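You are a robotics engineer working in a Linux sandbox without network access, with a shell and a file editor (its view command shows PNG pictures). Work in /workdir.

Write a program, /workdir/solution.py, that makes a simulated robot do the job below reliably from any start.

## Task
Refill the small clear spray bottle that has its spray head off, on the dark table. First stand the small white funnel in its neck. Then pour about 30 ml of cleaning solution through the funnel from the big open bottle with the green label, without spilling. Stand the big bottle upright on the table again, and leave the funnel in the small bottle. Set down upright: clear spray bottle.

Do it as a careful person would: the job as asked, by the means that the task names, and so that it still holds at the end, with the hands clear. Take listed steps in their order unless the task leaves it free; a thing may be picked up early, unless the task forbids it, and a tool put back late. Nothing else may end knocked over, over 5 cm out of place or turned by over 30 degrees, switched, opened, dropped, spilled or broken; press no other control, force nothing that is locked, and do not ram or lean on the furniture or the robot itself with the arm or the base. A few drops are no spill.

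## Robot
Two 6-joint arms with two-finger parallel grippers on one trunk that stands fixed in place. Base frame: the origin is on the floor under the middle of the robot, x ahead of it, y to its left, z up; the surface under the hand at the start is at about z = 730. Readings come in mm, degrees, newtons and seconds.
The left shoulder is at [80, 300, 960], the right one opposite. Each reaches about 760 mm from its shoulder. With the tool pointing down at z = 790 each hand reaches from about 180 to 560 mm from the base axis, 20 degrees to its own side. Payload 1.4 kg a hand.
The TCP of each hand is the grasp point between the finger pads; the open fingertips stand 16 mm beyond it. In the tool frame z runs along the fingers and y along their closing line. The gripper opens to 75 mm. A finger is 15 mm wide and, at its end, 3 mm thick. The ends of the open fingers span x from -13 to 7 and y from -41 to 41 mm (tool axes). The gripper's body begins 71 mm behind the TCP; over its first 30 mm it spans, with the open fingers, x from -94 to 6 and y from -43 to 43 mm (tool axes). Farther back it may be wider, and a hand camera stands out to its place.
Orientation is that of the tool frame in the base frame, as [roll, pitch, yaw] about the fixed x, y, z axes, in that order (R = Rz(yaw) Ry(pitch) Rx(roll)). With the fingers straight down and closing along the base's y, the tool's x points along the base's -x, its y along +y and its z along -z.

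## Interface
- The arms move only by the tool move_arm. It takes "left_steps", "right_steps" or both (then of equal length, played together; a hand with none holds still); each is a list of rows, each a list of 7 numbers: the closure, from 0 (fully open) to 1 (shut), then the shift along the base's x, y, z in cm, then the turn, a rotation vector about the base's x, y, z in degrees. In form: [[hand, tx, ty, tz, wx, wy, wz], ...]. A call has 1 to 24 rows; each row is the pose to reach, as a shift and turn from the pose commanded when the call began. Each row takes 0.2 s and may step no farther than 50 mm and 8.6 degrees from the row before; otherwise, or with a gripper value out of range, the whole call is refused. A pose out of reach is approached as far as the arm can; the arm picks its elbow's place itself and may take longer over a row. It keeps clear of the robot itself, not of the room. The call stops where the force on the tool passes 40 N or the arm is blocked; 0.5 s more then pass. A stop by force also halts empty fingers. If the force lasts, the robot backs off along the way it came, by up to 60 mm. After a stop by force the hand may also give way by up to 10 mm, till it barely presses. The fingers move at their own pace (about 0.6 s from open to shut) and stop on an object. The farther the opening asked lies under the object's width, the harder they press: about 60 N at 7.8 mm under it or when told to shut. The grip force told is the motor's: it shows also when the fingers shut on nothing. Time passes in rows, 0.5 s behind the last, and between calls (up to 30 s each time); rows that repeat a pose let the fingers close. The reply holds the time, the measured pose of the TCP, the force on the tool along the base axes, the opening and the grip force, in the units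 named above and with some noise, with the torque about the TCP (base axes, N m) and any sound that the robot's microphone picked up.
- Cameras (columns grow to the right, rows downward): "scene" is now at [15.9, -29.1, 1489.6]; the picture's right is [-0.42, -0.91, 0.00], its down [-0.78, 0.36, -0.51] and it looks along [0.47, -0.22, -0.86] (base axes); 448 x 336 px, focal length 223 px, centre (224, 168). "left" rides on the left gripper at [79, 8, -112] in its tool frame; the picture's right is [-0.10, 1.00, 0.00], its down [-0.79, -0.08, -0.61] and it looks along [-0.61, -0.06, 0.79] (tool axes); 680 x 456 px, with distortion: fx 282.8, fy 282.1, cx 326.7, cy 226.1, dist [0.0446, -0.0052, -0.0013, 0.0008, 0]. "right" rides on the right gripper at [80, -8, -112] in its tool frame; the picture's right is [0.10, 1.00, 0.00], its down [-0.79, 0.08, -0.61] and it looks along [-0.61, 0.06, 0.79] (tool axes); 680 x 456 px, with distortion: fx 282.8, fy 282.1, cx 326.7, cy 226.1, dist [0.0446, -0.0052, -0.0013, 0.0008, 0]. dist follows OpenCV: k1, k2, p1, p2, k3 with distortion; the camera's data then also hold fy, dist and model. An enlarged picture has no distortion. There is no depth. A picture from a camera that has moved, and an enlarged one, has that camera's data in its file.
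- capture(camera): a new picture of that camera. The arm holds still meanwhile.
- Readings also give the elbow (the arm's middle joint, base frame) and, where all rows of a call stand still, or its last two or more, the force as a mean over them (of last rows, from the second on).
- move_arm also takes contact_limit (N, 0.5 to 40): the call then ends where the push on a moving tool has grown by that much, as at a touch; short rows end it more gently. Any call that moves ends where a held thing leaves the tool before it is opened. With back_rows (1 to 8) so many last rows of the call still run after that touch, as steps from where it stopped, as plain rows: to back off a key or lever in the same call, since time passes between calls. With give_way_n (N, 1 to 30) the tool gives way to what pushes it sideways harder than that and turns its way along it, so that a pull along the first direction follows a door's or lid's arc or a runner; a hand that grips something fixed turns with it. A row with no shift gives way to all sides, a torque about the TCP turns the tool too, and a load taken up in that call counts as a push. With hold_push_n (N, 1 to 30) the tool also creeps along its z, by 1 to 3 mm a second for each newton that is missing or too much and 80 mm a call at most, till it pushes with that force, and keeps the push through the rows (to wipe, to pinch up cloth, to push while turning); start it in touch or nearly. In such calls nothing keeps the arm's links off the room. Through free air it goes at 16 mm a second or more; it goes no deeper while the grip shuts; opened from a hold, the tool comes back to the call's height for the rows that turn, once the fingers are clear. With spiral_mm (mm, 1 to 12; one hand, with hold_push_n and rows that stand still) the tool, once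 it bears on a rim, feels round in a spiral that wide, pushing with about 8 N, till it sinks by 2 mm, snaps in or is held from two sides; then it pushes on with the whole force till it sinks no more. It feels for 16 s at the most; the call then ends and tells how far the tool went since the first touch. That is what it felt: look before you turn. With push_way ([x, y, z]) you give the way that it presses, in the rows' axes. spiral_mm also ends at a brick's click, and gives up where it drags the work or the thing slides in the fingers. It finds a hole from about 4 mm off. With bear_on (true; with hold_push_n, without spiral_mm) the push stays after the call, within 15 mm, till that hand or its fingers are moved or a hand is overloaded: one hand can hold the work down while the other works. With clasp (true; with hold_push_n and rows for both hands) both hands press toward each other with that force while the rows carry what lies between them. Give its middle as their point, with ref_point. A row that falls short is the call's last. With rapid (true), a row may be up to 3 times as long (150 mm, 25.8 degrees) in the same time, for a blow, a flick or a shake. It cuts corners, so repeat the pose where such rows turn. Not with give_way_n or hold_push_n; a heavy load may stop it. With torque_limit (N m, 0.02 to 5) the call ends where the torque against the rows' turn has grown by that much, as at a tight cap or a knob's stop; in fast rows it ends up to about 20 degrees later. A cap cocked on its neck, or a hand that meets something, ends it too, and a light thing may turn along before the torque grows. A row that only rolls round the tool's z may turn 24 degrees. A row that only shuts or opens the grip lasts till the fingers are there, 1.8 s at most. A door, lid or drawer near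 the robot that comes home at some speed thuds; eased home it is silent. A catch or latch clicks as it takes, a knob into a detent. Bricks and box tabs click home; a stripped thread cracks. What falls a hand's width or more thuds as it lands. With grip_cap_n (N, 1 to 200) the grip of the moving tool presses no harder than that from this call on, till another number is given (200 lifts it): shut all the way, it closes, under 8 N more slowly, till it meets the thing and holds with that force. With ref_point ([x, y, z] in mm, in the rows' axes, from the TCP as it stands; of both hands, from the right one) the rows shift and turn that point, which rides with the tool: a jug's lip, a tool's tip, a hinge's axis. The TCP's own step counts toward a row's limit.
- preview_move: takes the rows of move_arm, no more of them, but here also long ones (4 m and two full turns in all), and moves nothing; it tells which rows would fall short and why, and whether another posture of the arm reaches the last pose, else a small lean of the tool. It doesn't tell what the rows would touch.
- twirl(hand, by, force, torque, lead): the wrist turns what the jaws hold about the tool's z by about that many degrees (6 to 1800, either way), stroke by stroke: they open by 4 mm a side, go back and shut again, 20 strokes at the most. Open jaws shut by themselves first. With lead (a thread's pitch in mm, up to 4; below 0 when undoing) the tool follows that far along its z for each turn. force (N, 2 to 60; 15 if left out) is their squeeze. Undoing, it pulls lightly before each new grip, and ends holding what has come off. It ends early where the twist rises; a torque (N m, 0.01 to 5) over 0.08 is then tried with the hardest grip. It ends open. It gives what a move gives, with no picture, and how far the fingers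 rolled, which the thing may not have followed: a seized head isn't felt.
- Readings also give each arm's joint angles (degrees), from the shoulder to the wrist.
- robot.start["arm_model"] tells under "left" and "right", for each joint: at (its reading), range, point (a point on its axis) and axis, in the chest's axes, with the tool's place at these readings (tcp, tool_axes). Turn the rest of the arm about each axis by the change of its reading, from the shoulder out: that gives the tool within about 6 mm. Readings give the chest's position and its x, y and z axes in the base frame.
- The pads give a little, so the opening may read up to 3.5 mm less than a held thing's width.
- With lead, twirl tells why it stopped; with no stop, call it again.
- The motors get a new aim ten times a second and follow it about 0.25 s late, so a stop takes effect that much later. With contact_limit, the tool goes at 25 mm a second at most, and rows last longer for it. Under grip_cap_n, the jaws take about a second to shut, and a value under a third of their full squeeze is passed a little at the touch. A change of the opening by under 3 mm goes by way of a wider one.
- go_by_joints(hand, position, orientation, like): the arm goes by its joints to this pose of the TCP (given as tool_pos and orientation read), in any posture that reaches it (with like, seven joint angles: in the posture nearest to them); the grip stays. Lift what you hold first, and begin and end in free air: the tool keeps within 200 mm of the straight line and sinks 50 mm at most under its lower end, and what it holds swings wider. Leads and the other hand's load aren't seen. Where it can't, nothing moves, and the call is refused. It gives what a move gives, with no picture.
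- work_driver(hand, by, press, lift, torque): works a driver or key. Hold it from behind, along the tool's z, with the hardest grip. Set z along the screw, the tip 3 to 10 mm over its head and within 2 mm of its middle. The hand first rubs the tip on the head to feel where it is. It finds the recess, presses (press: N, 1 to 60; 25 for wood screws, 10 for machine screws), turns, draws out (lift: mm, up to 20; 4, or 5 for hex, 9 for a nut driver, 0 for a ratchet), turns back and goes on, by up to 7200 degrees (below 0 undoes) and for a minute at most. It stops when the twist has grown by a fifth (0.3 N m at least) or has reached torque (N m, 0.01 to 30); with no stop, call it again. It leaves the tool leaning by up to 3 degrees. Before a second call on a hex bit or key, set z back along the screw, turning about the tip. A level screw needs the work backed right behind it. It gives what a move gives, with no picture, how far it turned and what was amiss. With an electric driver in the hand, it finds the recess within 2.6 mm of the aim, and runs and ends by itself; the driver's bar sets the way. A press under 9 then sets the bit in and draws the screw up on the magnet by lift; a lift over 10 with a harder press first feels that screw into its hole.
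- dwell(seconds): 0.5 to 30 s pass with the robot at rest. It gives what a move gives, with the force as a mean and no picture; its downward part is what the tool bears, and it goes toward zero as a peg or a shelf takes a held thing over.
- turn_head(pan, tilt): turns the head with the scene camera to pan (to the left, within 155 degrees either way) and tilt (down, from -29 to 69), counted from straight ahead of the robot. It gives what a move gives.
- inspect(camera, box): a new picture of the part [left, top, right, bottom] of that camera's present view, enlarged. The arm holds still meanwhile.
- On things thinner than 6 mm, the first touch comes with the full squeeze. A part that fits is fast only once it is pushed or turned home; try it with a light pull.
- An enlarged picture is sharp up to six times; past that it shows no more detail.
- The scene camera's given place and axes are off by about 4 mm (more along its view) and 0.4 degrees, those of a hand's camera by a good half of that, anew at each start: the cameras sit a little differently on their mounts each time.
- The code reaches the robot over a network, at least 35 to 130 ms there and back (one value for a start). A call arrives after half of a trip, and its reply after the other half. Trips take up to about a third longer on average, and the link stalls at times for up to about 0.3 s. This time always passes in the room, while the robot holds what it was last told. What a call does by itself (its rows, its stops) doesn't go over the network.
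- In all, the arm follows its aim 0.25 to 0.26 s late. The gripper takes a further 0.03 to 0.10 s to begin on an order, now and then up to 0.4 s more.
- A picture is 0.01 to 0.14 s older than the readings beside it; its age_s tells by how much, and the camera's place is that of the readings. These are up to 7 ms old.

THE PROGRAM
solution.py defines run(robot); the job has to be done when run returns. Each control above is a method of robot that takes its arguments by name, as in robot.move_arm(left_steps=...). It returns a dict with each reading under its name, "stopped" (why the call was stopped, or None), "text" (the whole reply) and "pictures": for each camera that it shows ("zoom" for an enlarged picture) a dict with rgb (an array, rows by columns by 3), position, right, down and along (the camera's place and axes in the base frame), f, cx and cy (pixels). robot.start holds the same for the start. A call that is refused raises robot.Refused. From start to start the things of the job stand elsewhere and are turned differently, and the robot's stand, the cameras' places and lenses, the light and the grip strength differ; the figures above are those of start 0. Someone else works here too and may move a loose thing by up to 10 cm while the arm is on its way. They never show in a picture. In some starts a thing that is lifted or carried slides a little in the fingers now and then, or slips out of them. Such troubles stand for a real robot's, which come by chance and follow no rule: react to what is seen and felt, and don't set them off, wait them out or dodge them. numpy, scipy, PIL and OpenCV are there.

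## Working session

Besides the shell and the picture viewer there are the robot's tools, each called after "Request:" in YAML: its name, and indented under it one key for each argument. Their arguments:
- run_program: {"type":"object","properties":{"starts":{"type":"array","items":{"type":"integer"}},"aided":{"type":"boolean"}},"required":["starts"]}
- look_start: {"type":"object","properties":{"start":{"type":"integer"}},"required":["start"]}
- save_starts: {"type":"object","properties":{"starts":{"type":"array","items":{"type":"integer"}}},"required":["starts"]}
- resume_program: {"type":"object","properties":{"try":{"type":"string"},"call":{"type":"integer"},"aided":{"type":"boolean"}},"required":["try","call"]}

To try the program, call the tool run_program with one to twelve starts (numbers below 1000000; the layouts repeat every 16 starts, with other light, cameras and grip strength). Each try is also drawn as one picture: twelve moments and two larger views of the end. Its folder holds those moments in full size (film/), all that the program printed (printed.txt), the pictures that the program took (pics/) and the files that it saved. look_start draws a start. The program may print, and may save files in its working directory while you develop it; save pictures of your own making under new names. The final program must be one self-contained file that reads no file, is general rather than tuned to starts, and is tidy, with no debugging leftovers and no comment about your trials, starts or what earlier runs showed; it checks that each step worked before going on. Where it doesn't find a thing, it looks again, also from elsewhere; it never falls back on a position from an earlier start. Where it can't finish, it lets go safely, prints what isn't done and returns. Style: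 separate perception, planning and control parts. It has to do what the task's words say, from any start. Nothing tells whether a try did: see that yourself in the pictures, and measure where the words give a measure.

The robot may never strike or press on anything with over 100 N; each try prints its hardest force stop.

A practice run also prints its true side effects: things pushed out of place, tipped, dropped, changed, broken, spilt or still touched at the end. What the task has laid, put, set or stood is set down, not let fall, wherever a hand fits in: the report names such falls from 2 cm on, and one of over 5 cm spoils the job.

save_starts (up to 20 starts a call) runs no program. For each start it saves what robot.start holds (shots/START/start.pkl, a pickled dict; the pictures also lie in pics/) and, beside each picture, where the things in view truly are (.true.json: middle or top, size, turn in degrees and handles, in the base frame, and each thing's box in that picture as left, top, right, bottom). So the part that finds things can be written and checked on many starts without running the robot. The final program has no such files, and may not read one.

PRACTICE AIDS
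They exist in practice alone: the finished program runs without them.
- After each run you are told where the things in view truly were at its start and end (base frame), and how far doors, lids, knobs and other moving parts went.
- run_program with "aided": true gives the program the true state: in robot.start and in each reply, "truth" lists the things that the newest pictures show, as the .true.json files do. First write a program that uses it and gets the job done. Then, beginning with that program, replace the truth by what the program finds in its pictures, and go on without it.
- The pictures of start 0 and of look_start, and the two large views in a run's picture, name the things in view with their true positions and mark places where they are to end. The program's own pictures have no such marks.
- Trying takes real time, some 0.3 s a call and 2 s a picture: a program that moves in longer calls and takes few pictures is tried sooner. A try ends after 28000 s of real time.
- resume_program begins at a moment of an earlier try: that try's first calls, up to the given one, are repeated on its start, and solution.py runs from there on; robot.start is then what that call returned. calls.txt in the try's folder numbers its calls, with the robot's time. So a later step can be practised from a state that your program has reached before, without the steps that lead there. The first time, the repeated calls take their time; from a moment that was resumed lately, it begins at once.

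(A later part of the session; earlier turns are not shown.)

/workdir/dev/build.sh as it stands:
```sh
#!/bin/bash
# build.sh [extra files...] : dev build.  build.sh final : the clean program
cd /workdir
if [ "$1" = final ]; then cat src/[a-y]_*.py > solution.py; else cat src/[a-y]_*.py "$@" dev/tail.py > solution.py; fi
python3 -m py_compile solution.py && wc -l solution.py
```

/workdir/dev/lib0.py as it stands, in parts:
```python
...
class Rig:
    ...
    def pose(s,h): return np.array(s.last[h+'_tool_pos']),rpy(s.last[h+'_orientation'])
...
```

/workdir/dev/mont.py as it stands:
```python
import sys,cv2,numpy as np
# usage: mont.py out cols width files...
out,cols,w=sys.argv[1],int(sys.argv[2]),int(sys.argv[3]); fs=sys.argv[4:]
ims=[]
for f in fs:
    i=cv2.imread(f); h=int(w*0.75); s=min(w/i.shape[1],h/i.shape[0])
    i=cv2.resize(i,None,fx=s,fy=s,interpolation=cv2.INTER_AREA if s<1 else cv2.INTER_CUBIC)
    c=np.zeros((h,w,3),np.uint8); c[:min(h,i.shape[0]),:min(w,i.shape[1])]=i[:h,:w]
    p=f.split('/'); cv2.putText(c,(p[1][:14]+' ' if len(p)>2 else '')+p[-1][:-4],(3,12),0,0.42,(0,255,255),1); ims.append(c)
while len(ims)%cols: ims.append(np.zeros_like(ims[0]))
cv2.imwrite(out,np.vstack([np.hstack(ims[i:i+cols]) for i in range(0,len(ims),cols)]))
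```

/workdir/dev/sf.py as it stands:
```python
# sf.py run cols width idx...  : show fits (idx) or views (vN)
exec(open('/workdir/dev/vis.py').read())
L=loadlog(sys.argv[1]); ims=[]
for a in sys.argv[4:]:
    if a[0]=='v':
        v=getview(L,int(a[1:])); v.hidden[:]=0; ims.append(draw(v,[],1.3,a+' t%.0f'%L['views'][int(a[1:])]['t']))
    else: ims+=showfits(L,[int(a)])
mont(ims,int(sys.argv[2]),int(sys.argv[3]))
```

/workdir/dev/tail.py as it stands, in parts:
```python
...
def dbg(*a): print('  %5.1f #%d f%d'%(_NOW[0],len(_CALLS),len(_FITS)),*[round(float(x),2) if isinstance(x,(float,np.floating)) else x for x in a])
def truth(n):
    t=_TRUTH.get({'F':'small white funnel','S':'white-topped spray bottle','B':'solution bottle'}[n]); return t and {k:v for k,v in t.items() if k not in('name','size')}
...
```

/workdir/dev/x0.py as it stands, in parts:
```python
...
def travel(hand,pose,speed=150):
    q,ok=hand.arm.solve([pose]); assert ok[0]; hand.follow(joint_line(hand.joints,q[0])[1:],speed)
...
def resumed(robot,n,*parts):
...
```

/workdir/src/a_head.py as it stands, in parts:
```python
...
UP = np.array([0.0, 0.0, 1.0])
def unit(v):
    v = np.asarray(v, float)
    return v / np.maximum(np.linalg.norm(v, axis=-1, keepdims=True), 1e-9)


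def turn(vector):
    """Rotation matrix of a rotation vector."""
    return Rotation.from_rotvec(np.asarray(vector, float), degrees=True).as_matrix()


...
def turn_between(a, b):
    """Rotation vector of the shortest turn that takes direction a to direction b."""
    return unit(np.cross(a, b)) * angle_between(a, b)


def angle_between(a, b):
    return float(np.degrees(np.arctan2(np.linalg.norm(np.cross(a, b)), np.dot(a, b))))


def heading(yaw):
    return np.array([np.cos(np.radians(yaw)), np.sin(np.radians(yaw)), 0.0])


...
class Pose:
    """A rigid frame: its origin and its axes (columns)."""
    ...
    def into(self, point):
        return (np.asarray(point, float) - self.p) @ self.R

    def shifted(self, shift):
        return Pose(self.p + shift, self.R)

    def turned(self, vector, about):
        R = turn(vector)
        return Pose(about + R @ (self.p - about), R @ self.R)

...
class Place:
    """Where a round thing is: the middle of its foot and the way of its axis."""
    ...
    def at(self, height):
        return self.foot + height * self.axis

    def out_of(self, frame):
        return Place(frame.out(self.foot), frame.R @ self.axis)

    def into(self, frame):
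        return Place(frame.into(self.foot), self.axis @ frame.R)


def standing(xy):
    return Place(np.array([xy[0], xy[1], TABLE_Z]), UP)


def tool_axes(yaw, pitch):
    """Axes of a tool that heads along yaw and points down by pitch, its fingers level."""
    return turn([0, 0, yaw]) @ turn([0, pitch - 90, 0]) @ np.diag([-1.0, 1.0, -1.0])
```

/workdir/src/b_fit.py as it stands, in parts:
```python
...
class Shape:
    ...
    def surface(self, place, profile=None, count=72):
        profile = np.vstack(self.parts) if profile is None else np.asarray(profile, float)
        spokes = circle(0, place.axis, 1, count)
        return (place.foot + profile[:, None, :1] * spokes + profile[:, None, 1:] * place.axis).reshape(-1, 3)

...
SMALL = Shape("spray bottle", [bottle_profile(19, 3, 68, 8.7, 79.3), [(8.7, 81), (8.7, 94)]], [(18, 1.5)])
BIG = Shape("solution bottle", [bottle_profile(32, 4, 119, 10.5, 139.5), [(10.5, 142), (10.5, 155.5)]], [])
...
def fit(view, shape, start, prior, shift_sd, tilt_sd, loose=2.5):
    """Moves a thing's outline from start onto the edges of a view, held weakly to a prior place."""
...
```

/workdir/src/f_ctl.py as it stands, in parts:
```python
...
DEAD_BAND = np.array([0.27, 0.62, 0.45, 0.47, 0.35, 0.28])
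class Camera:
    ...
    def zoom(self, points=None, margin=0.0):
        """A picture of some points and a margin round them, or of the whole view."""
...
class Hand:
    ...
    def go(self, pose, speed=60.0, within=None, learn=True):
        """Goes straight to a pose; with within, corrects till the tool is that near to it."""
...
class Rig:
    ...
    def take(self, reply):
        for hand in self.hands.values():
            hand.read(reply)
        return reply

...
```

Request:
resume_program:
  try: "008_start0"
  call: 152
  aided: true

```text
start 0: the program ran to its end; ended at 253 s after 41 calls; force stops 0; side effects: solution bottle tipped; solution bottle is still touched; picture: runs/009_start0/film.png
truly, at the start (base frame, mm): small white funnel middle [412.0, -72.0, 760.0], turned 173.0 degrees; white-topped spray bottle middle [318.0, -72.0, 777.0], turned -176.0 degrees; solution bottle middle [583.0, -88.0, 808.0], turned 130.0 degrees; dark table top [600.0, 292.0, 730.0], turned 180.0 degrees; pink spray button middle [419.0, -181.0, 837.0], slid to -0.0 (shut 0.0, open 5.0); pink spray head middle [419.0, -181.0, 805.0], turned -140.0 degrees; purple spray button middle [476.0, -173.0, 837.0], slid to -0.0 (shut 0.0, open 5.0); white spray button middle [280.0, -197.0, 740.0], slid to -0.0 (shut 0.0, open 5.0); white spray head middle [309.0, -184.0, 740.0], turned 115.0 degrees; purple spray head middle [476.0, -173.0, 805.0], turned -30.0 degrees; pink-topped spray bottle middle [419.0, -181.0, 776.0], turned -140.0 degrees; dip tube of the white head middle [356.0, -164.0, 736.0], turned to 0.1 degrees (shut -32.0, open 32.0); dip tube of the pink head middle [422.0, -179.0, 756.0], turned to -0.1 degrees (shut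 -32.0, open 32.0); purple-topped spray bottle middle [476.0, -173.0, 776.0], turned -30.0 degrees; dip tube of the purple head middle [472.0, -175.0, 756.0], turned to -0.1 degrees (shut -32.0, open 32.0); blue spray button middle [470.0, 650.0, 837.0], slid to -0.0 (shut 0.0, open 5.0)
truly, at the end (base frame, mm): small white funnel middle [318.0, -72.0, 828.0], turned -178.0 degrees; white-topped spray bottle middle [318.0, -72.0, 777.0], turned -176.0 degrees; solution bottle middle [320.0, -159.0, 885.0], turned -170.0 degrees; dark table top [600.0, 292.0, 730.0], turned 180.0 degrees; pink spray button middle [419.0, -181.0, 837.0], slid to -0.0 (shut 0.0, open 5.0); pink spray head middle [419.0, -181.0, 805.0], turned -140.0 degrees; white spray head middle [309.0, -184.0, 740.0], turned 115.0 degrees; dip tube of the white head middle [356.0, -164.0, 736.0], turned to 0.1 degrees (shut -32.0, open 32.0); pink-topped spray bottle middle [419.0, -181.0, 776.0], turned -140.0 degrees; white spray button middle [280.0, -197.0, 740.0], slid to -0.0 (shut 0.0, open 5.0); purple spray button middle [476.0, -173.0, 837.0], slid to -0.0 (shut 0.0, open 5.0); dip tube of the pink head middle [422.0, -179.0, 756.0], turned to -0.1 degrees (shut -32.0, open 32.0); purple spray head middle [476.0, -173.0, 805.0], turned -30.0 degrees; purple-topped spray bottle middle [476.0, -173.0, 776.0], turned -30.0 degrees; dip tube of the purple head middle [472.0, -175.0, 756.0], turned to -0.1 degrees (shut -32.0, open 32.0); flip lid of the solution bottle middle [750.0, -30.0, 750.0], turned to -0.0 degrees (shut 0.0, open 150.0)
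truly, parts that move: pink spray button slides from 0 (shut) to 5 (open) mm: -0 at the start, -0 to -0 on the way, -0 at the end; purple spray button slides from 0 (shut) to 5 (open) mm: -0 at the start, -0 to -0 on the way, -0 at the end; white spray button slides from 0 (shut) to 5 (open) mm: -0 at the start, -0 to -0 on the way, -0 at the end; dip tube of the white head turns from -32 (shut) to 32 (open) degrees: 0.1 at the start, 0.1 to 0.1 on the way, 0.1 at the end; dip tube of the pink head turns from -32 (shut) to 32 (open) degrees: -0.1 at the start, -0.1 to -0.1 on the way, -0.1 at the end; dip tube of the purple head turns from -32 (shut) to 32 (open) degrees: -0.1 at the start, -0.1 to -0.1 on the way, -0.1 at the end; blue spray button slides from 0 (shut) to 5 (open) mm: -0 at the start, -0 to -0 on the way, -0 at the end; flip lid of the solution bottle turns from 0 (shut) to 150 (open) degrees: -0 at the start, -0 to -0 on the way, -0 at the end
5.9 #9 f0 tilt read 67.86 [ 2.6 10.7  2.3]
  205.9 #10 f0 72 v 4 {'centre': [320.0, -159.0, 884.0], 'yaw': -171.0, 'tilt': 63, 'foot_top_z': [814.0, 955.0]} [-1.3 -2.1 -3.1]
  210.3 #11 f0 tilt read 72.5 [ 2.4 11.7  1.1]
  210.3 #12 f0 77 v 5 {'centre': [320.0, -159.0, 891.0], 'yaw': -172.0, 'tilt': 67, 'foot_top_z': [825.0, 957.0]} [ 0.4  0.  -2.6]
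  214.2 #13 f0 tilt read 75.31 [ 2.8 11.5  1.3]
  214.2 #14 f0 80 v 6 {'centre': [320.0, -160.0, 896.0], 'yaw': -173.0, 'tilt': 70, 'foot_top_z': [833.0, 959.0]} [-1.8 -3.6 -3. ]
  216.6 #16 f0 80 v 7 {'centre': [321.0, -159.0, 896.0], 'yaw': -173.0, 'tilt': 70, 'foot_top_z': [833.0, 959.0]} [-0.2 -2.7 -3.1]
  219.8 #17 f0 tilt read 76.31 [ 2.8 12.8  0.6]
  219.8 #18 f0 81 v 8 {'centre': [320.0, -158.0, 897.0], 'yaw': -173.0, 'tilt': 71, 'foot_top_z': [835.0, 959.0]} [-1.6 -2.4 -3.3]
  222.2 #20 f0 81 v 9 {'centre': [320.0, -158.0, 897.0], 'yaw': -173.0, 'tilt': 71, 'foot_top_z': [835.0, 959.0]} [-1.3 -1.7 -2.6]
  225.6 #21 f0 tilt read 77.31 [ 2.8 12.5  0.4]
  225.6 #22 f0 82 v 10 {'centre': [321.0, -159.0, 898.0], 'yaw': -173.0, 'tilt': 72, 'foot_top_z': [837.0, 960.0]} [-0.3 -2.2 -3.3]
  228.0 #24 f0 82 v 11 {'centre': [321.0, -159.0, 898.0], 'yaw': -173.0, 'tilt': 72, 'foot_top_z': [837.0, 960.0]} [-0.9 -1.5 -2.7]
  231.2 #25 f0 tilt read 77.9 [ 3.  13.1  1.2]
  231.2 #26 f0 83 v 12 {'centre': [321.0, -158.0, 901.0], 'yaw': -173.0, 'tilt': 72, 'foot_top_z': [840.0, 961.0]} [-0.3 -2.8 -2.6]
  233.6 #28 f0 83 v 13 {'centre': [321.0, -158.0, 901.0], 'yaw': -173.0, 'tilt': 72, 'foot_top_z': [840.0, 961.0]} [-1.8 -1.9 -2.1]
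  237.1 #29 f0 tilt read 79.23 [ 2.4 12.9 -0.8]
  237.1 #30 f0 84 v 14 {'centre': [320.0, -157.0, 900.0], 'yaw': -174.0, 'tilt': 74, 'foot_top_z': [841.0, 960.0]} [-0.5 -3.4 -2.8]
  239.5 #32 f0 84 v 15 {'centre': [320.0, -157.0, 900.0], 'yaw': -174.0, 'tilt': 74, 'foot_top_z': [841.0, 960.0]} [-1.  -2.3 -3.4]
  242.8 #33 f0 tilt read 79.7 [ 2.4 13.2  0.7]
  242.8 #34 f0 85 v 16 {'centre': [321.0, -157.0, 903.0], 'yaw': -174.0, 'tilt': 74, 'foot_top_z': [844.0, 962.0]} [-1.2 -2.8 -1.4]
  245.1 #36 f0 85 v 17 {'centre': [321.0, -157.0, 903.0], 'yaw': -174.0, 'tilt': 74, 'foot_top_z': [844.0, 962.0]} [-0.5 -2.4 -3.1]
  248.7 #39 f0 back v 19 {'centre': [320.0, -159.0, 885.0], 'yaw': -170.0, 'tilt': 59, 'foot_top_z': [812.0, 958.0]} [ 0.6  4.6 -2.5]
  252.5 #41 f0 end v 20 {'centre': [320.0, -159.0, 885.0], 'yaw': -170.0, 'tilt': 59, 'foot_top_z': [812.0, 958.0]} [ 0.6  3.3 -3.8]
real 343 cpu 4
```

```bash
cd /workdir; head -20 runs/009_start0/printed.txt | cut -c1-200; python3 dev/sf.py 9 3 620 v0 v1 v2 v3 v17 v18
```

```text
[  1.7   8.9   2.8   2.7 -12.6   5.4]
105 [ True] [26.6]
  196.6 #2 f0 obs 105 15 v 0
88 [ True] [27.2]
  198.3 #4 f0 obs 88 12 v 1
60 [ True] [21.7]
  200.3 #6 f0 obs 60 12 v 2
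70 [ True] [21.]
  201.8 #8 f0 obs 70 15 v 3
  205.9 #9 f0 tilt read 67.86 [ 2.6 10.7  2.3]
  205.9 #10 f0 72 v 4 {'centre': [320.0, -159.0, 884.0], 'yaw': -171.0, 'tilt': 63, 'foot_top_z': [814.0, 955.0]} [-1.3 -2.1 -3.1]
  210.3 #11 f0 tilt read 72.5 [ 2.4 11.7  1.1]
  210.3 #12 f0 77 v 5 {'centre': [320.0, -159.0, 891.0], 'yaw': -172.0, 'tilt': 67, 'foot_top_z': [825.0, 957.0]} [ 0.4  0.  -2.6]
  214.2 #13 f0 tilt read 75.31 [ 2.8 11.5  1.3]
  214.2 #14 f0 80 v 6 {'centre': [320.0, -160.0, 896.0], 'yaw': -173.0, 'tilt': 70, 'foot_top_z': [833.0, 959.0]} [-1.8 -3.6 -3. ]
  216.6 #16 f0 80 v 7 {'centre': [321.0, -159.0, 896.0], 'yaw': -173.0, 'tilt': 70, 'foot_top_z': [833.0, 959.0]} [-0.2 -2.7 -3.1]
  219.8 #17 f0 tilt read 76.31 [ 2.8 12.8  0.6]
  219.8 #18 f0 81 v 8 {'centre': [320.0, -158.0, 897.0], 'yaw': -173.0, 'tilt': 71, 'foot_top_z': [835.0, 959.0]} [-1.6 -2.4 -3.3]
  222.2 #20 f0 81 v 9 {'centre': [320.0, -158.0, 897.0], 'yaw': -173.0, 'tilt': 71, 'foot_top_z': [835.0, 959.0]} [-1.3 -1.7 -2.6]
  225.6 #21 f0 tilt read 77.31 [ 2.8 12.5  0.4]
```

View /workdir/dev/m.png

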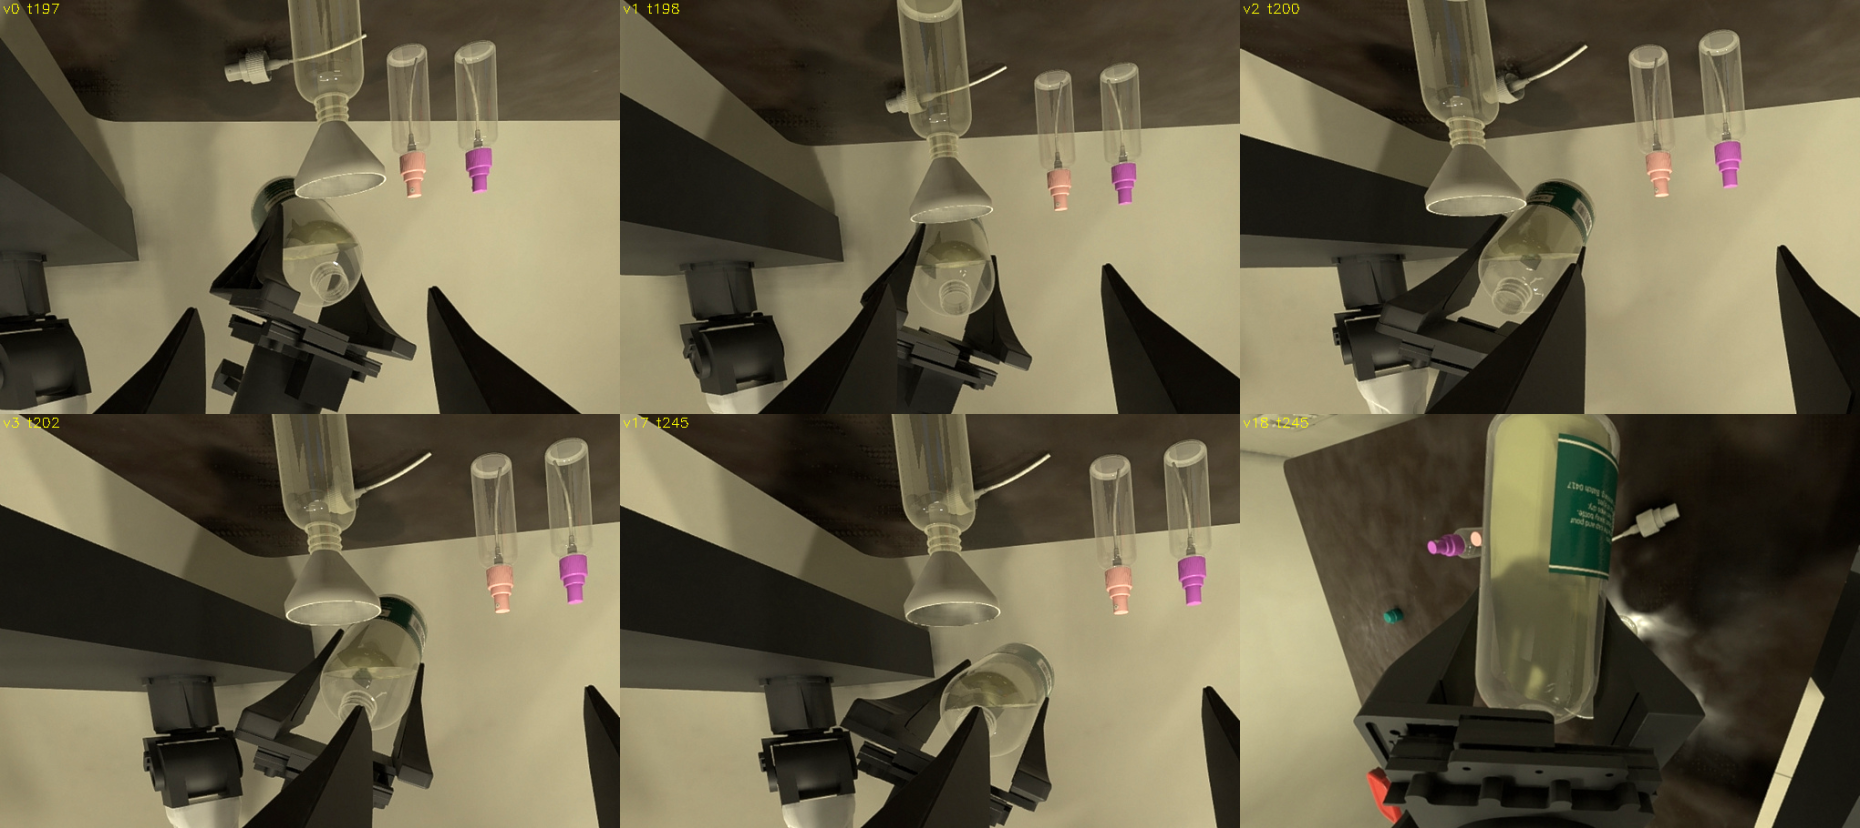

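```bash
cd /workdir; python3 dev/sf.py 6 2 900 v8 v11 9 15; ls runs/002_start0/pics runs/004_start0/pics | head -80
```

```text
runs/002_start0/pics:
000_left.json
000_left.png
000_right.json
000_right.png
000_scene.json
000_scene.png
001_zoom.json
001_zoom.png
002_zoom.json
002_zoom.png
003_zoom.json
003_zoom.png
004_zoom.json
004_zoom.png
005_zoom.json
005_zoom.png
006_zoom.json
006_zoom.png
007_zoom.json
007_zoom.png
008_zoom.json
008_zoom.png
009_zoom.json
009_zoom.png

runs/004_start0/pics:
000_left.json
000_left.png
000_right.json
000_right.png
000_scene.json
000_scene.png
002_left.json
002_left.png
003_zoom.json
003_zoom.png
004_left.json
004_left.png
005_zoom.json
005_zoom.png
006_left.json
006_left.png
007_zoom.json
007_zoom.png
010_left.json
010_left.png
011_zoom.json
011_zoom.png
012_left.json
012_left.png
013_zoom.json
013_zoom.png
014_left.json
014_left.png
015_zoom.json
015_zoom.png
017_left.json
017_left.png
018_zoom.json
018_zoom.png
019_left.json
019_left.png
020_zoom.json
020_zoom.png
021_left.json
021_left.png
022_zoom.json
022_zoom.png
026_left.json
026_left.png
027_zoom.json
027_zoom.png
028_scene.json
028_scene.png
029_zoom.json
029_zoom.png
031_left.json
031_left.png
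032_zoom.json
```

View /workdir/dev/m.png

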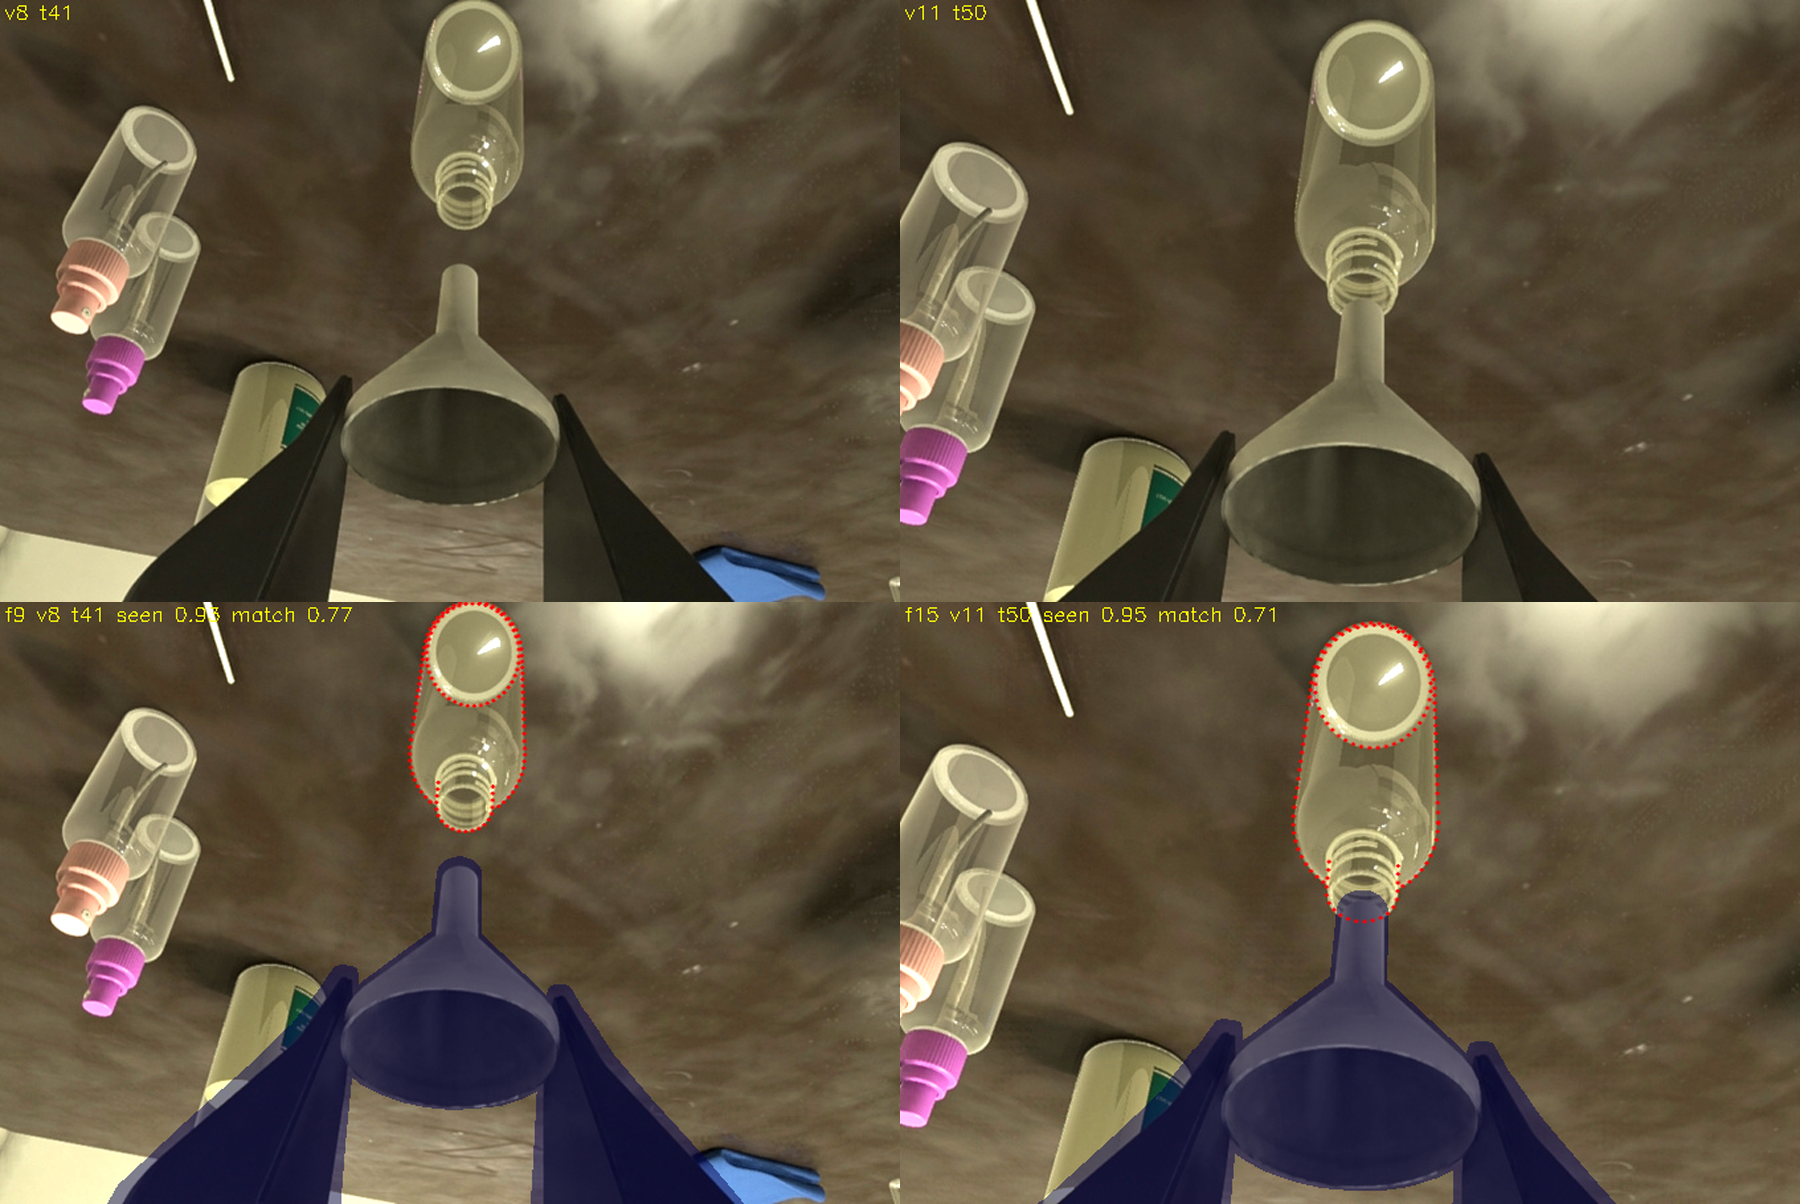

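```bash
cd /workdir; python3 dev/mont.py dev/m.png 5 380 runs/004_start0/pics/*zoom.png runs/005_start0/pics/*zoom.png; ls runs/004_start0/pics/*zoom.png runs/005_start0/pics/*zoom.png | xargs -n1 basename | tr '\n' ' '
```

```text
003_zoom.png 005_zoom.png 007_zoom.png 011_zoom.png 013_zoom.png 015_zoom.png 018_zoom.png 020_zoom.png 022_zoom.png 027_zoom.png 029_zoom.png 032_zoom.png 034_zoom.png 037_zoom.png 039_zoom.png 042_zoom.png 044_zoom.png 047_zoom.png 049_zoom.png 003_zoom.png 007_zoom.png 010_zoom.png 013_zoom.png 017_zoom.png 022_zoom.png 025_zoom.png 028_zoom.png 032_zoom.png 035_zoom.png 039_zoom.png 041_zoom.png 044_zoom.png 046_zoom.png 048_zoom.png 
```

View /workdir/dev/m.png

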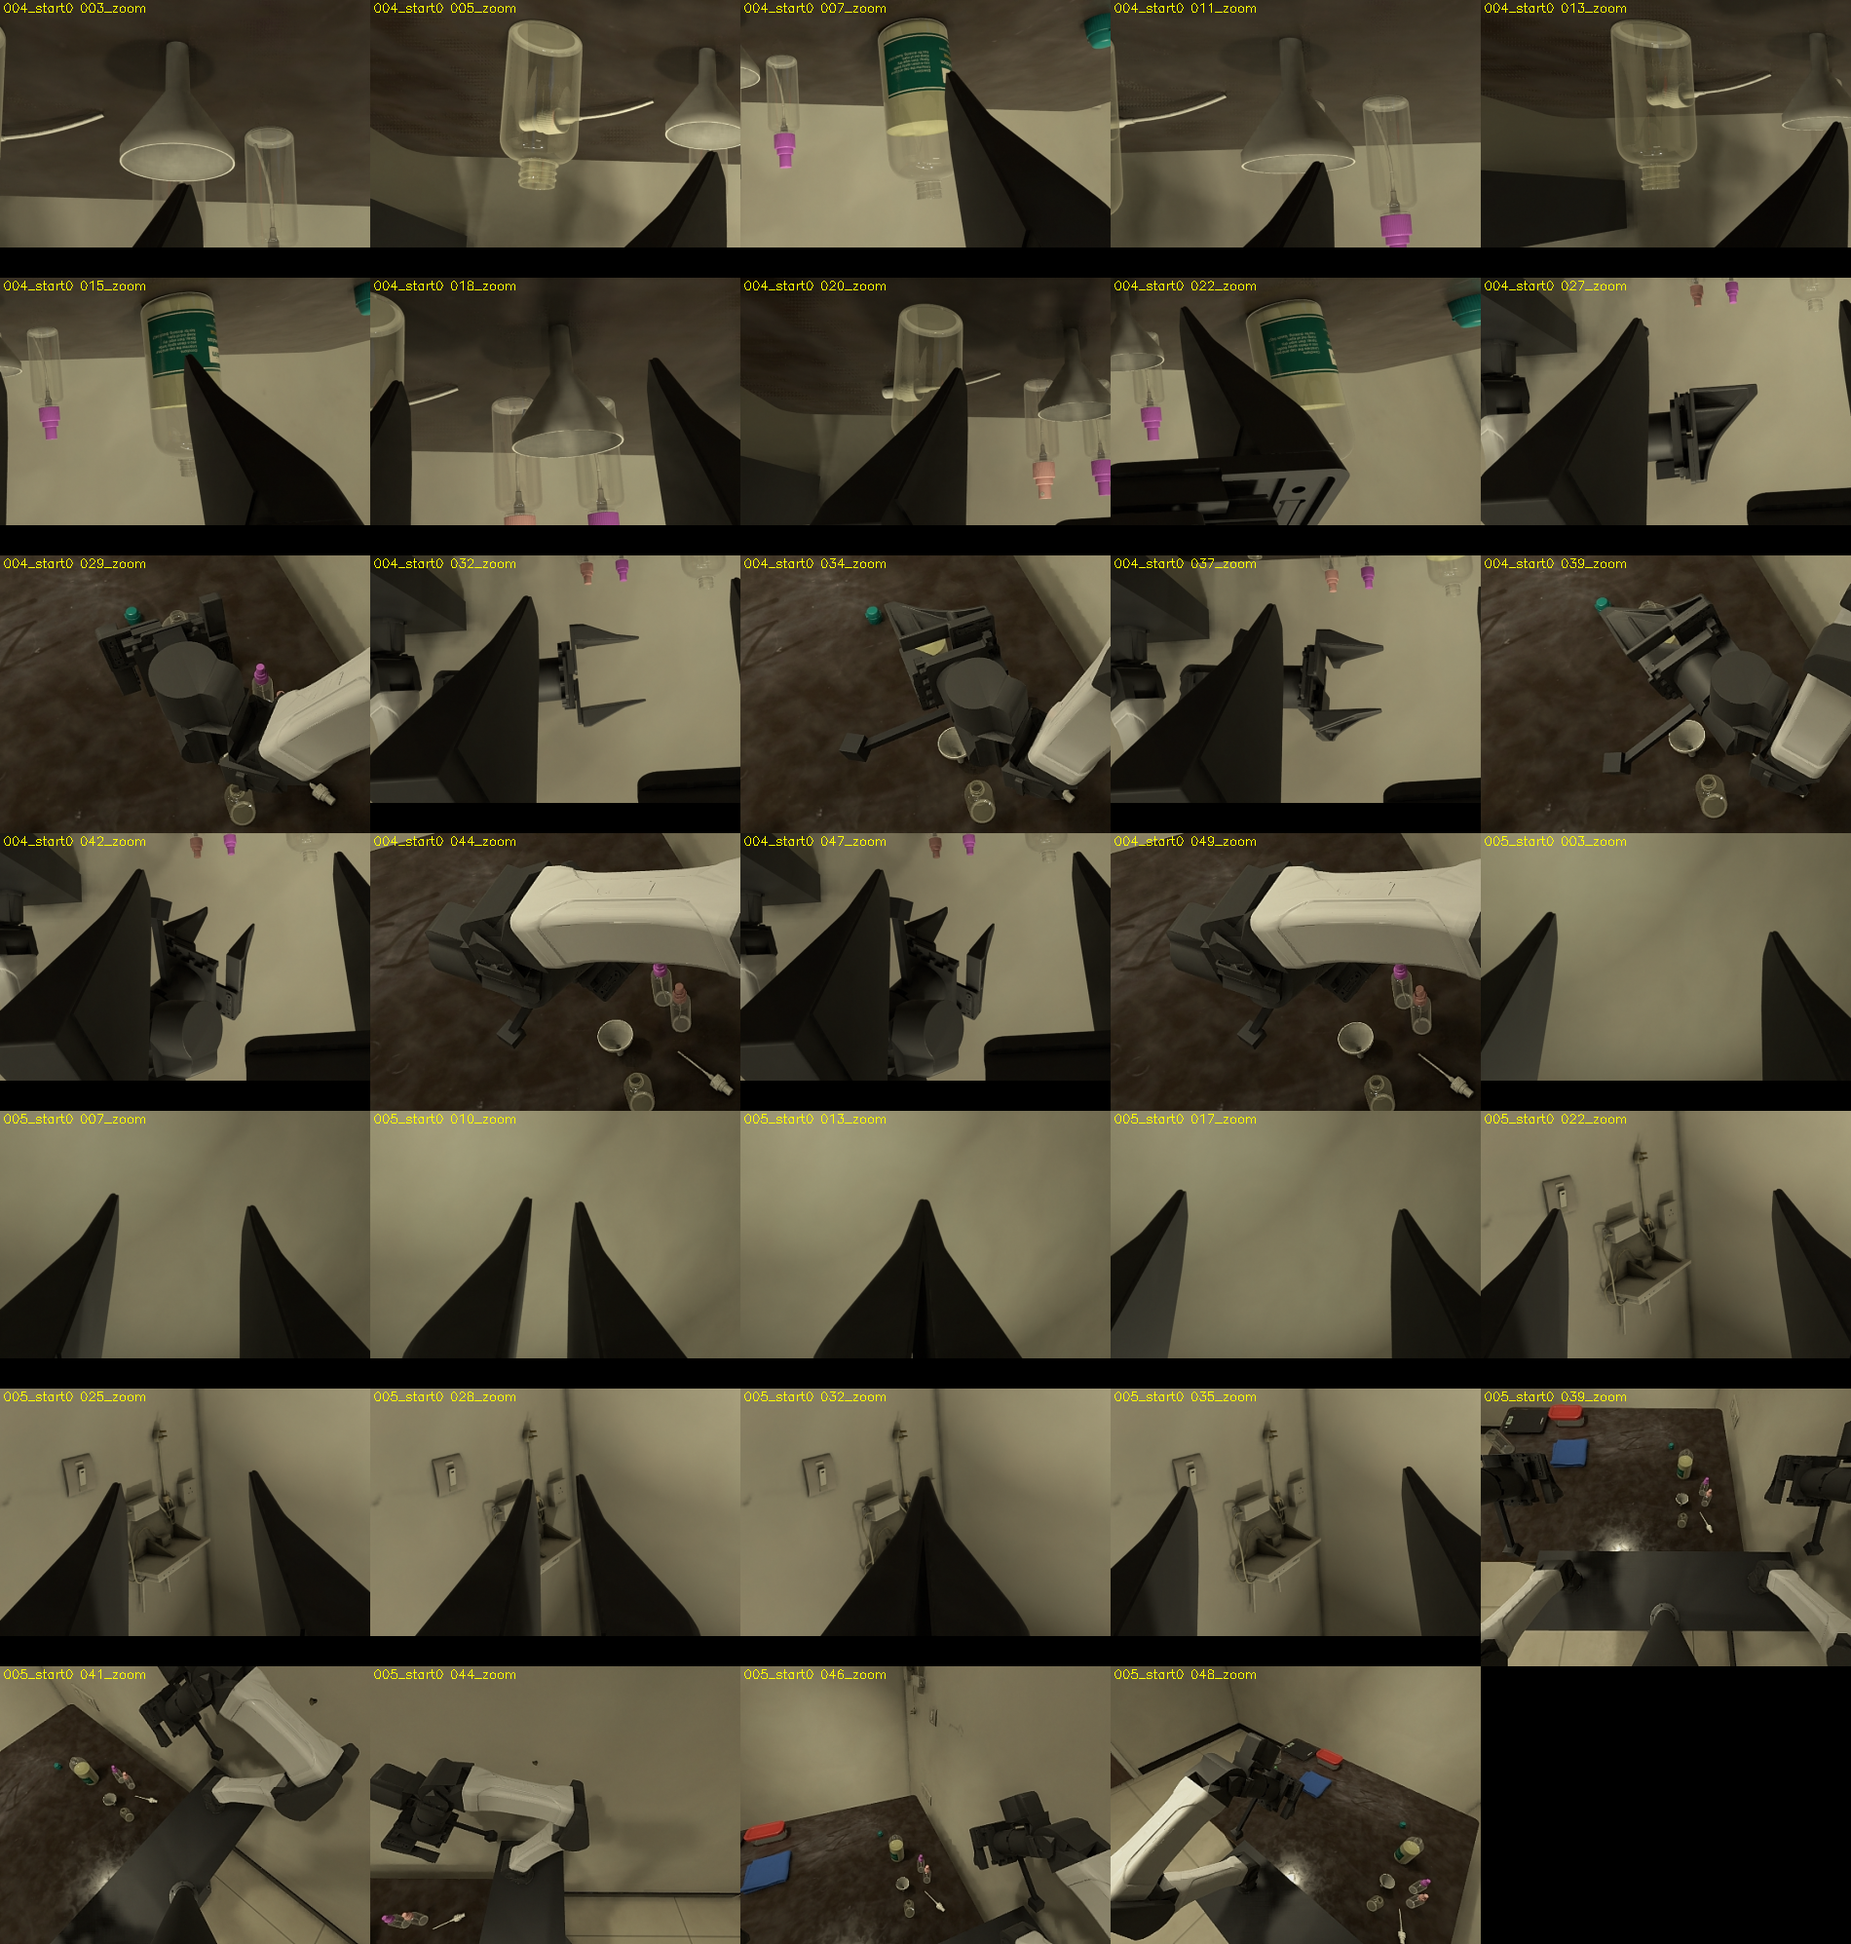

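```bash
cd /workdir; cat > dev/e8.py <<'EOF'

def run(robot):
    DEAD_BAND[:]=[.17,.45,.3,.25,.22,.2]
    rig=resumed(robot,0,(6,67),(8,85),(9,40)); h=rig.hands['right']; o=rig.hands['left']
    h.sag=np.array([0,1.0,.3,0.3,0,0])
    h.camera.mount=h.camera.mount.shifted([-.2,1.8,-.8])
    S=standing([318,-72]); pad=np.array([-3,0,2.]); H=80
    target=S.at(100)
    pts=np.vstack([SMALL.surface(S,count=8),S.at(200)[None]])
    az,el,D=68,16,270
    Rl=tool_axes(az+180,44); cam=target+D*(heading(az)*np.cos(np.radians(el))+UP*np.sin(np.radians(el)))
    travel(o,Pose(cam-Rl@o.camera.mount.p,Rl))
    grip=Pose(np.array([0,0,H])-tool_axes(0,25)@pad,tool_axes(0,25))
    held=Place(np.zeros(3),UP).into(grip)
    def inhand():
        now=held.out_of(h.pose); v=h.camera.zoom(BIG.surface(now,count=8),8)
        s=fit(v,BIG,now,now,4,6,loose=8); r=s.place.into(h.pose); dbg('inhand',r.at(H),np.degrees(r.axis),s.seen,s.match); return r
    held=inhand(); held=inhand()
    def shots(tag):
        o.camera.zoom(pts,15)
        dbg(tag,'v',len(_VIEWS)-1,truth('B'),h.force)
    shots('start')
    way=heading(90); t=62; shift=np.zeros(3)
    def step(t,height,learn):
        now=held.out_of(h.pose); axis=turn(t*np.cross(UP,way))@UP
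        lip=lambda b: b.at(155.5)+10.5*unit(b.axis*b.axis[2]-UP)
        err=np.array(truth('B')['centre'])-now.at(77.75)
        want=h.pose.turned(turn_between(now.axis,axis),lip(now)).shifted(S.at(128+height)-6*way-lip(now)-err)
        h.go(want,25,learn=learn); now=held.out_of(h.pose)
        dbg('tilt',angle_between(now.axis,UP),h.pose.p-want.p,'lip',lip(now)+err-S.at(128))
    for t in (66,72,75): step(t,38,True); shots(t)
    held=inhand()
    for t in (77,78,79,80,81,82,83):
        step(t,32,False); shots(t); rig.take(robot.dwell(seconds=1.5)); shots(t)
    held=inhand()
    for k in range(3): rig.take(robot.dwell(seconds=3)); shots('wait')
    step(68,40,False); shots('back')
    rig.take(robot.dwell(seconds=3.0)); shots('end')
EOF
dev/build.sh dev/x0.py dev/e8.py; tail -4 runs/009_start0/calls.txt
```

```text
840 solution.py
190 248.7 s move_arm
191 248.8 s inspect
192 252.5 s dwell
193 252.7 s inspect
```

Request:
resume_program:
  try: "009_start0"
  call: 192
  aided: true

```text
start 0: the program ran to its end; ended at 312 s after 47 calls; force stops 0; side effects: solution bottle tipped; solution bottle is still touched; picture: runs/010_start0/film.png
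truly, at the start (base frame, mm): small white funnel middle [412.0, -72.0, 760.0], turned 173.0 degrees; white-topped spray bottle middle [318.0, -72.0, 777.0], turned -176.0 degrees; solution bottle middle [583.0, -88.0, 808.0], turned 130.0 degrees; dark table top [600.0, 292.0, 730.0], turned 180.0 degrees; pink spray button middle [419.0, -181.0, 837.0], slid to -0.0 (shut 0.0, open 5.0); pink spray head middle [419.0, -181.0, 805.0], turned -140.0 degrees; purple spray button middle [476.0, -173.0, 837.0], slid to -0.0 (shut 0.0, open 5.0); white spray button middle [280.0, -197.0, 740.0], slid to -0.0 (shut 0.0, open 5.0); white spray head middle [309.0, -184.0, 740.0], turned 115.0 degrees; purple spray head middle [476.0, -173.0, 805.0], turned -30.0 degrees; pink-topped spray bottle middle [419.0, -181.0, 776.0], turned -140.0 degrees; dip tube of the white head middle [356.0, -164.0, 736.0], turned to 0.1 degrees (shut -32.0, open 32.0); dip tube of the pink head middle [422.0, -179.0, 756.0], turned to -0.1 degrees (shut -32.0, open 32.0); purple-topped spray bottle middle [476.0, -173.0, 776.0], turned -30.0 degrees; dip tube of the purple head middle [472.0, -175.0, 756.0], turned to -0.1 degrees (shut -32.0, open 32.0); blue spray button middle [470.0, 650.0, 837.0], slid to -0.0 (shut 0.0, open 5.0)
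truly, at the end (base frame, mm): small white funnel middle [318.0, -72.0, 828.0], turned -178.0 degrees; white-topped spray bottle middle [318.0, -72.0, 777.0], turned -176.0 degrees; solution bottle middle [319.0, -148.0, 884.0], turned -177.0 degrees; dark table top [600.0, 292.0, 730.0], turned 180.0 degrees; pink spray button middle [419.0, -181.0, 837.0], slid to -0.0 (shut 0.0, open 5.0); pink spray head middle [419.0, -181.0, 805.0], turned -140.0 degrees; dip tube of the white head middle [356.0, -164.0, 736.0], turned to 0.1 degrees (shut -32.0, open 32.0); white spray head middle [309.0, -184.0, 740.0], turned 115.0 degrees; pink-topped spray bottle middle [419.0, -181.0, 776.0], turned -140.0 degrees; white spray button middle [280.0, -197.0, 740.0], slid to -0.0 (shut 0.0, open 5.0); purple spray button middle [476.0, -173.0, 837.0], slid to -0.0 (shut 0.0, open 5.0); dip tube of the pink head middle [422.0, -179.0, 756.0], turned to -0.1 degrees (shut -32.0, open 32.0); purple spray head middle [476.0, -173.0, 805.0], turned -30.0 degrees; purple-topped spray bottle middle [476.0, -173.0, 776.0], turned -30.0 degrees; dip tube of the purple head middle [472.0, -175.0, 756.0], turned to -0.1 degrees (shut -32.0, open 32.0); flip lid of the solution bottle middle [750.0, -30.0, 750.0], turned to -0.0 degrees (shut 0.0, open 150.0)
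truly, parts that move: pink spray button slides from 0 (shut) to 5 (open) mm: -0 at the start, -0 to -0 on the way, -0 at the end; purple spray button slides from 0 (shut) to 5 (open) mm: -0 at the start, -0 to -0 on the way, -0 at the end; white spray button slides from 0 (shut) to 5 (open) mm: -0 at the start, -0 to -0 on the way, -0 at the end; dip tube of the white head turns from -32 (shut) to 32 (open) degrees: 0.1 at the start, 0.1 to 0.1 on the way, 0.1 at the end; dip tube of the pink head turns from -32 (shut) to 32 (open) degrees: -0.1 at the start, -0.1 to -0.1 on the way, -0.1 at the end; dip tube of the purple head turns from -32 (shut) to 32 (open) degrees: -0.1 at the start, -0.1 to -0.1 on the way, -0.1 at the end; blue spray button slides from 0 (shut) to 5 (open) mm: -0 at the start, -0 to -0 on the way, -0 at the end; flip lid of the solution bottle turns from 0 (shut) to 150 (open) degrees: -0 at the start, -0 to -0 on the way, -0 at the end
, 943.0]} [-1.2 -3.9 -2.8]
  291.6 #32 f3 tilt 75.73 [ 1.5  5.8 -4.2] lip [ 0.9 -0.7 35.9]
  291.6 #33 f3 82 v 17 {'centre': [320.0, -151.0, 885.0], 'yaw': -177.0, 'tilt': 75, 'foot_top_z': [827.0, 944.0]} [-1.2 -2.7 -3.2]
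  294.0 #35 f3 82 v 18 {'centre': [320.0, -151.0, 886.0], 'yaw': -177.0, 'tilt': 75, 'foot_top_z': [827.0, 944.0]} [-0.4 -3.9 -2.2]
  297.3 #36 f3 tilt 75.28 [ 1.5  7.7 -6. ] lip [ 0.9  1.2 36. ]
  297.3 #37 f3 83 v 19 {'centre': [319.0, -149.0, 884.0], 'yaw': -177.0, 'tilt': 74, 'foot_top_z': [825.0, 943.0]} [-0.7 -3.5 -1.5]
  299.7 #39 f3 83 v 20 {'centre': [319.0, -149.0, 884.0], 'yaw': -177.0, 'tilt': 74, 'foot_top_z': [825.0, 943.0]} [-1.4 -4.2 -2.2]
  299.7 #40 f4 inhand [2.4 0.4 0.3] [-48.4   1.1 -30.7] 0.39 0.89
  303.9 #42 f4 wait v 22 {'centre': [319.0, -148.0, 884.0], 'yaw': -177.0, 'tilt': 74, 'foot_top_z': [825.0, 943.0]} [-1.3 -3.1 -1.7]
  307.7 #44 f4 wait v 23 {'centre': [319.0, -148.0, 884.0], 'yaw': -177.0, 'tilt': 74, 'foot_top_z': [825.0, 943.0]} [-1.6 -3.6 -3.2]
  311.6 #46 f4 wait v 24 {'centre': [319.0, -148.0, 884.0], 'yaw': -177.0, 'tilt': 74, 'foot_top_z': [825.0, 943.0]} [-0.8 -2.4 -3.8]
Traceback (most recent call last):
  File "solution.py", line 837, in run
    try: _run(_Proxy(robot))
         ~~~~^^^^^^^^^^^^^^^
  File "solution.py", line 795, in run
    step(68,40,False); shots('back')
    ~~~~^^^^^^^^^^^^^
  File "solution.py", line 787, in step
    h.go(want,25,learn=learn); now=held.out_of(h.pose)
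    ~~~~^^^^^^^^^^^^^^^^^^^^^
  File "solution.py", line 676, in go
    self.follow(path[1:], speed, learn)
    ~~~~~~~~~~~^^^^^^^^^^^^^^^^^^^^^^^^
  File "solution.py", line 668, in follow
    self.play(np.array([np.interp(marks, run, column) for column in path.T]).T, learn)
    ~~~~~~~~~^^^^^^^^^^^^^^^^^^^^^^^^^^^^^^^^^^^^^^^^^^^^^^^^^^^^^^^^^^^^^^^^^^^^^^^^^
  File "solution.py", line 647, in play
    stop = self.send(self.arm.poses(commands))
  File "solution.py", line 629, in send
    reply = self.rig.take(self.rig.robot.move_arm(**{f"{self.side}_steps": rows}, **options))
                          ~~~~~~~~~~~~~~~~~~~~~~~^^^^^^^^^^^^^^^^^^^^^^^^^^^^^^^^^^^^^^^^^^^
  File "solution.py", line 825, in call
    r=getattr(s._r,n)(**k); s._see(r)
Refused: row 1 steps farther than a row can; nothing moved

real 321 cpu 4
```

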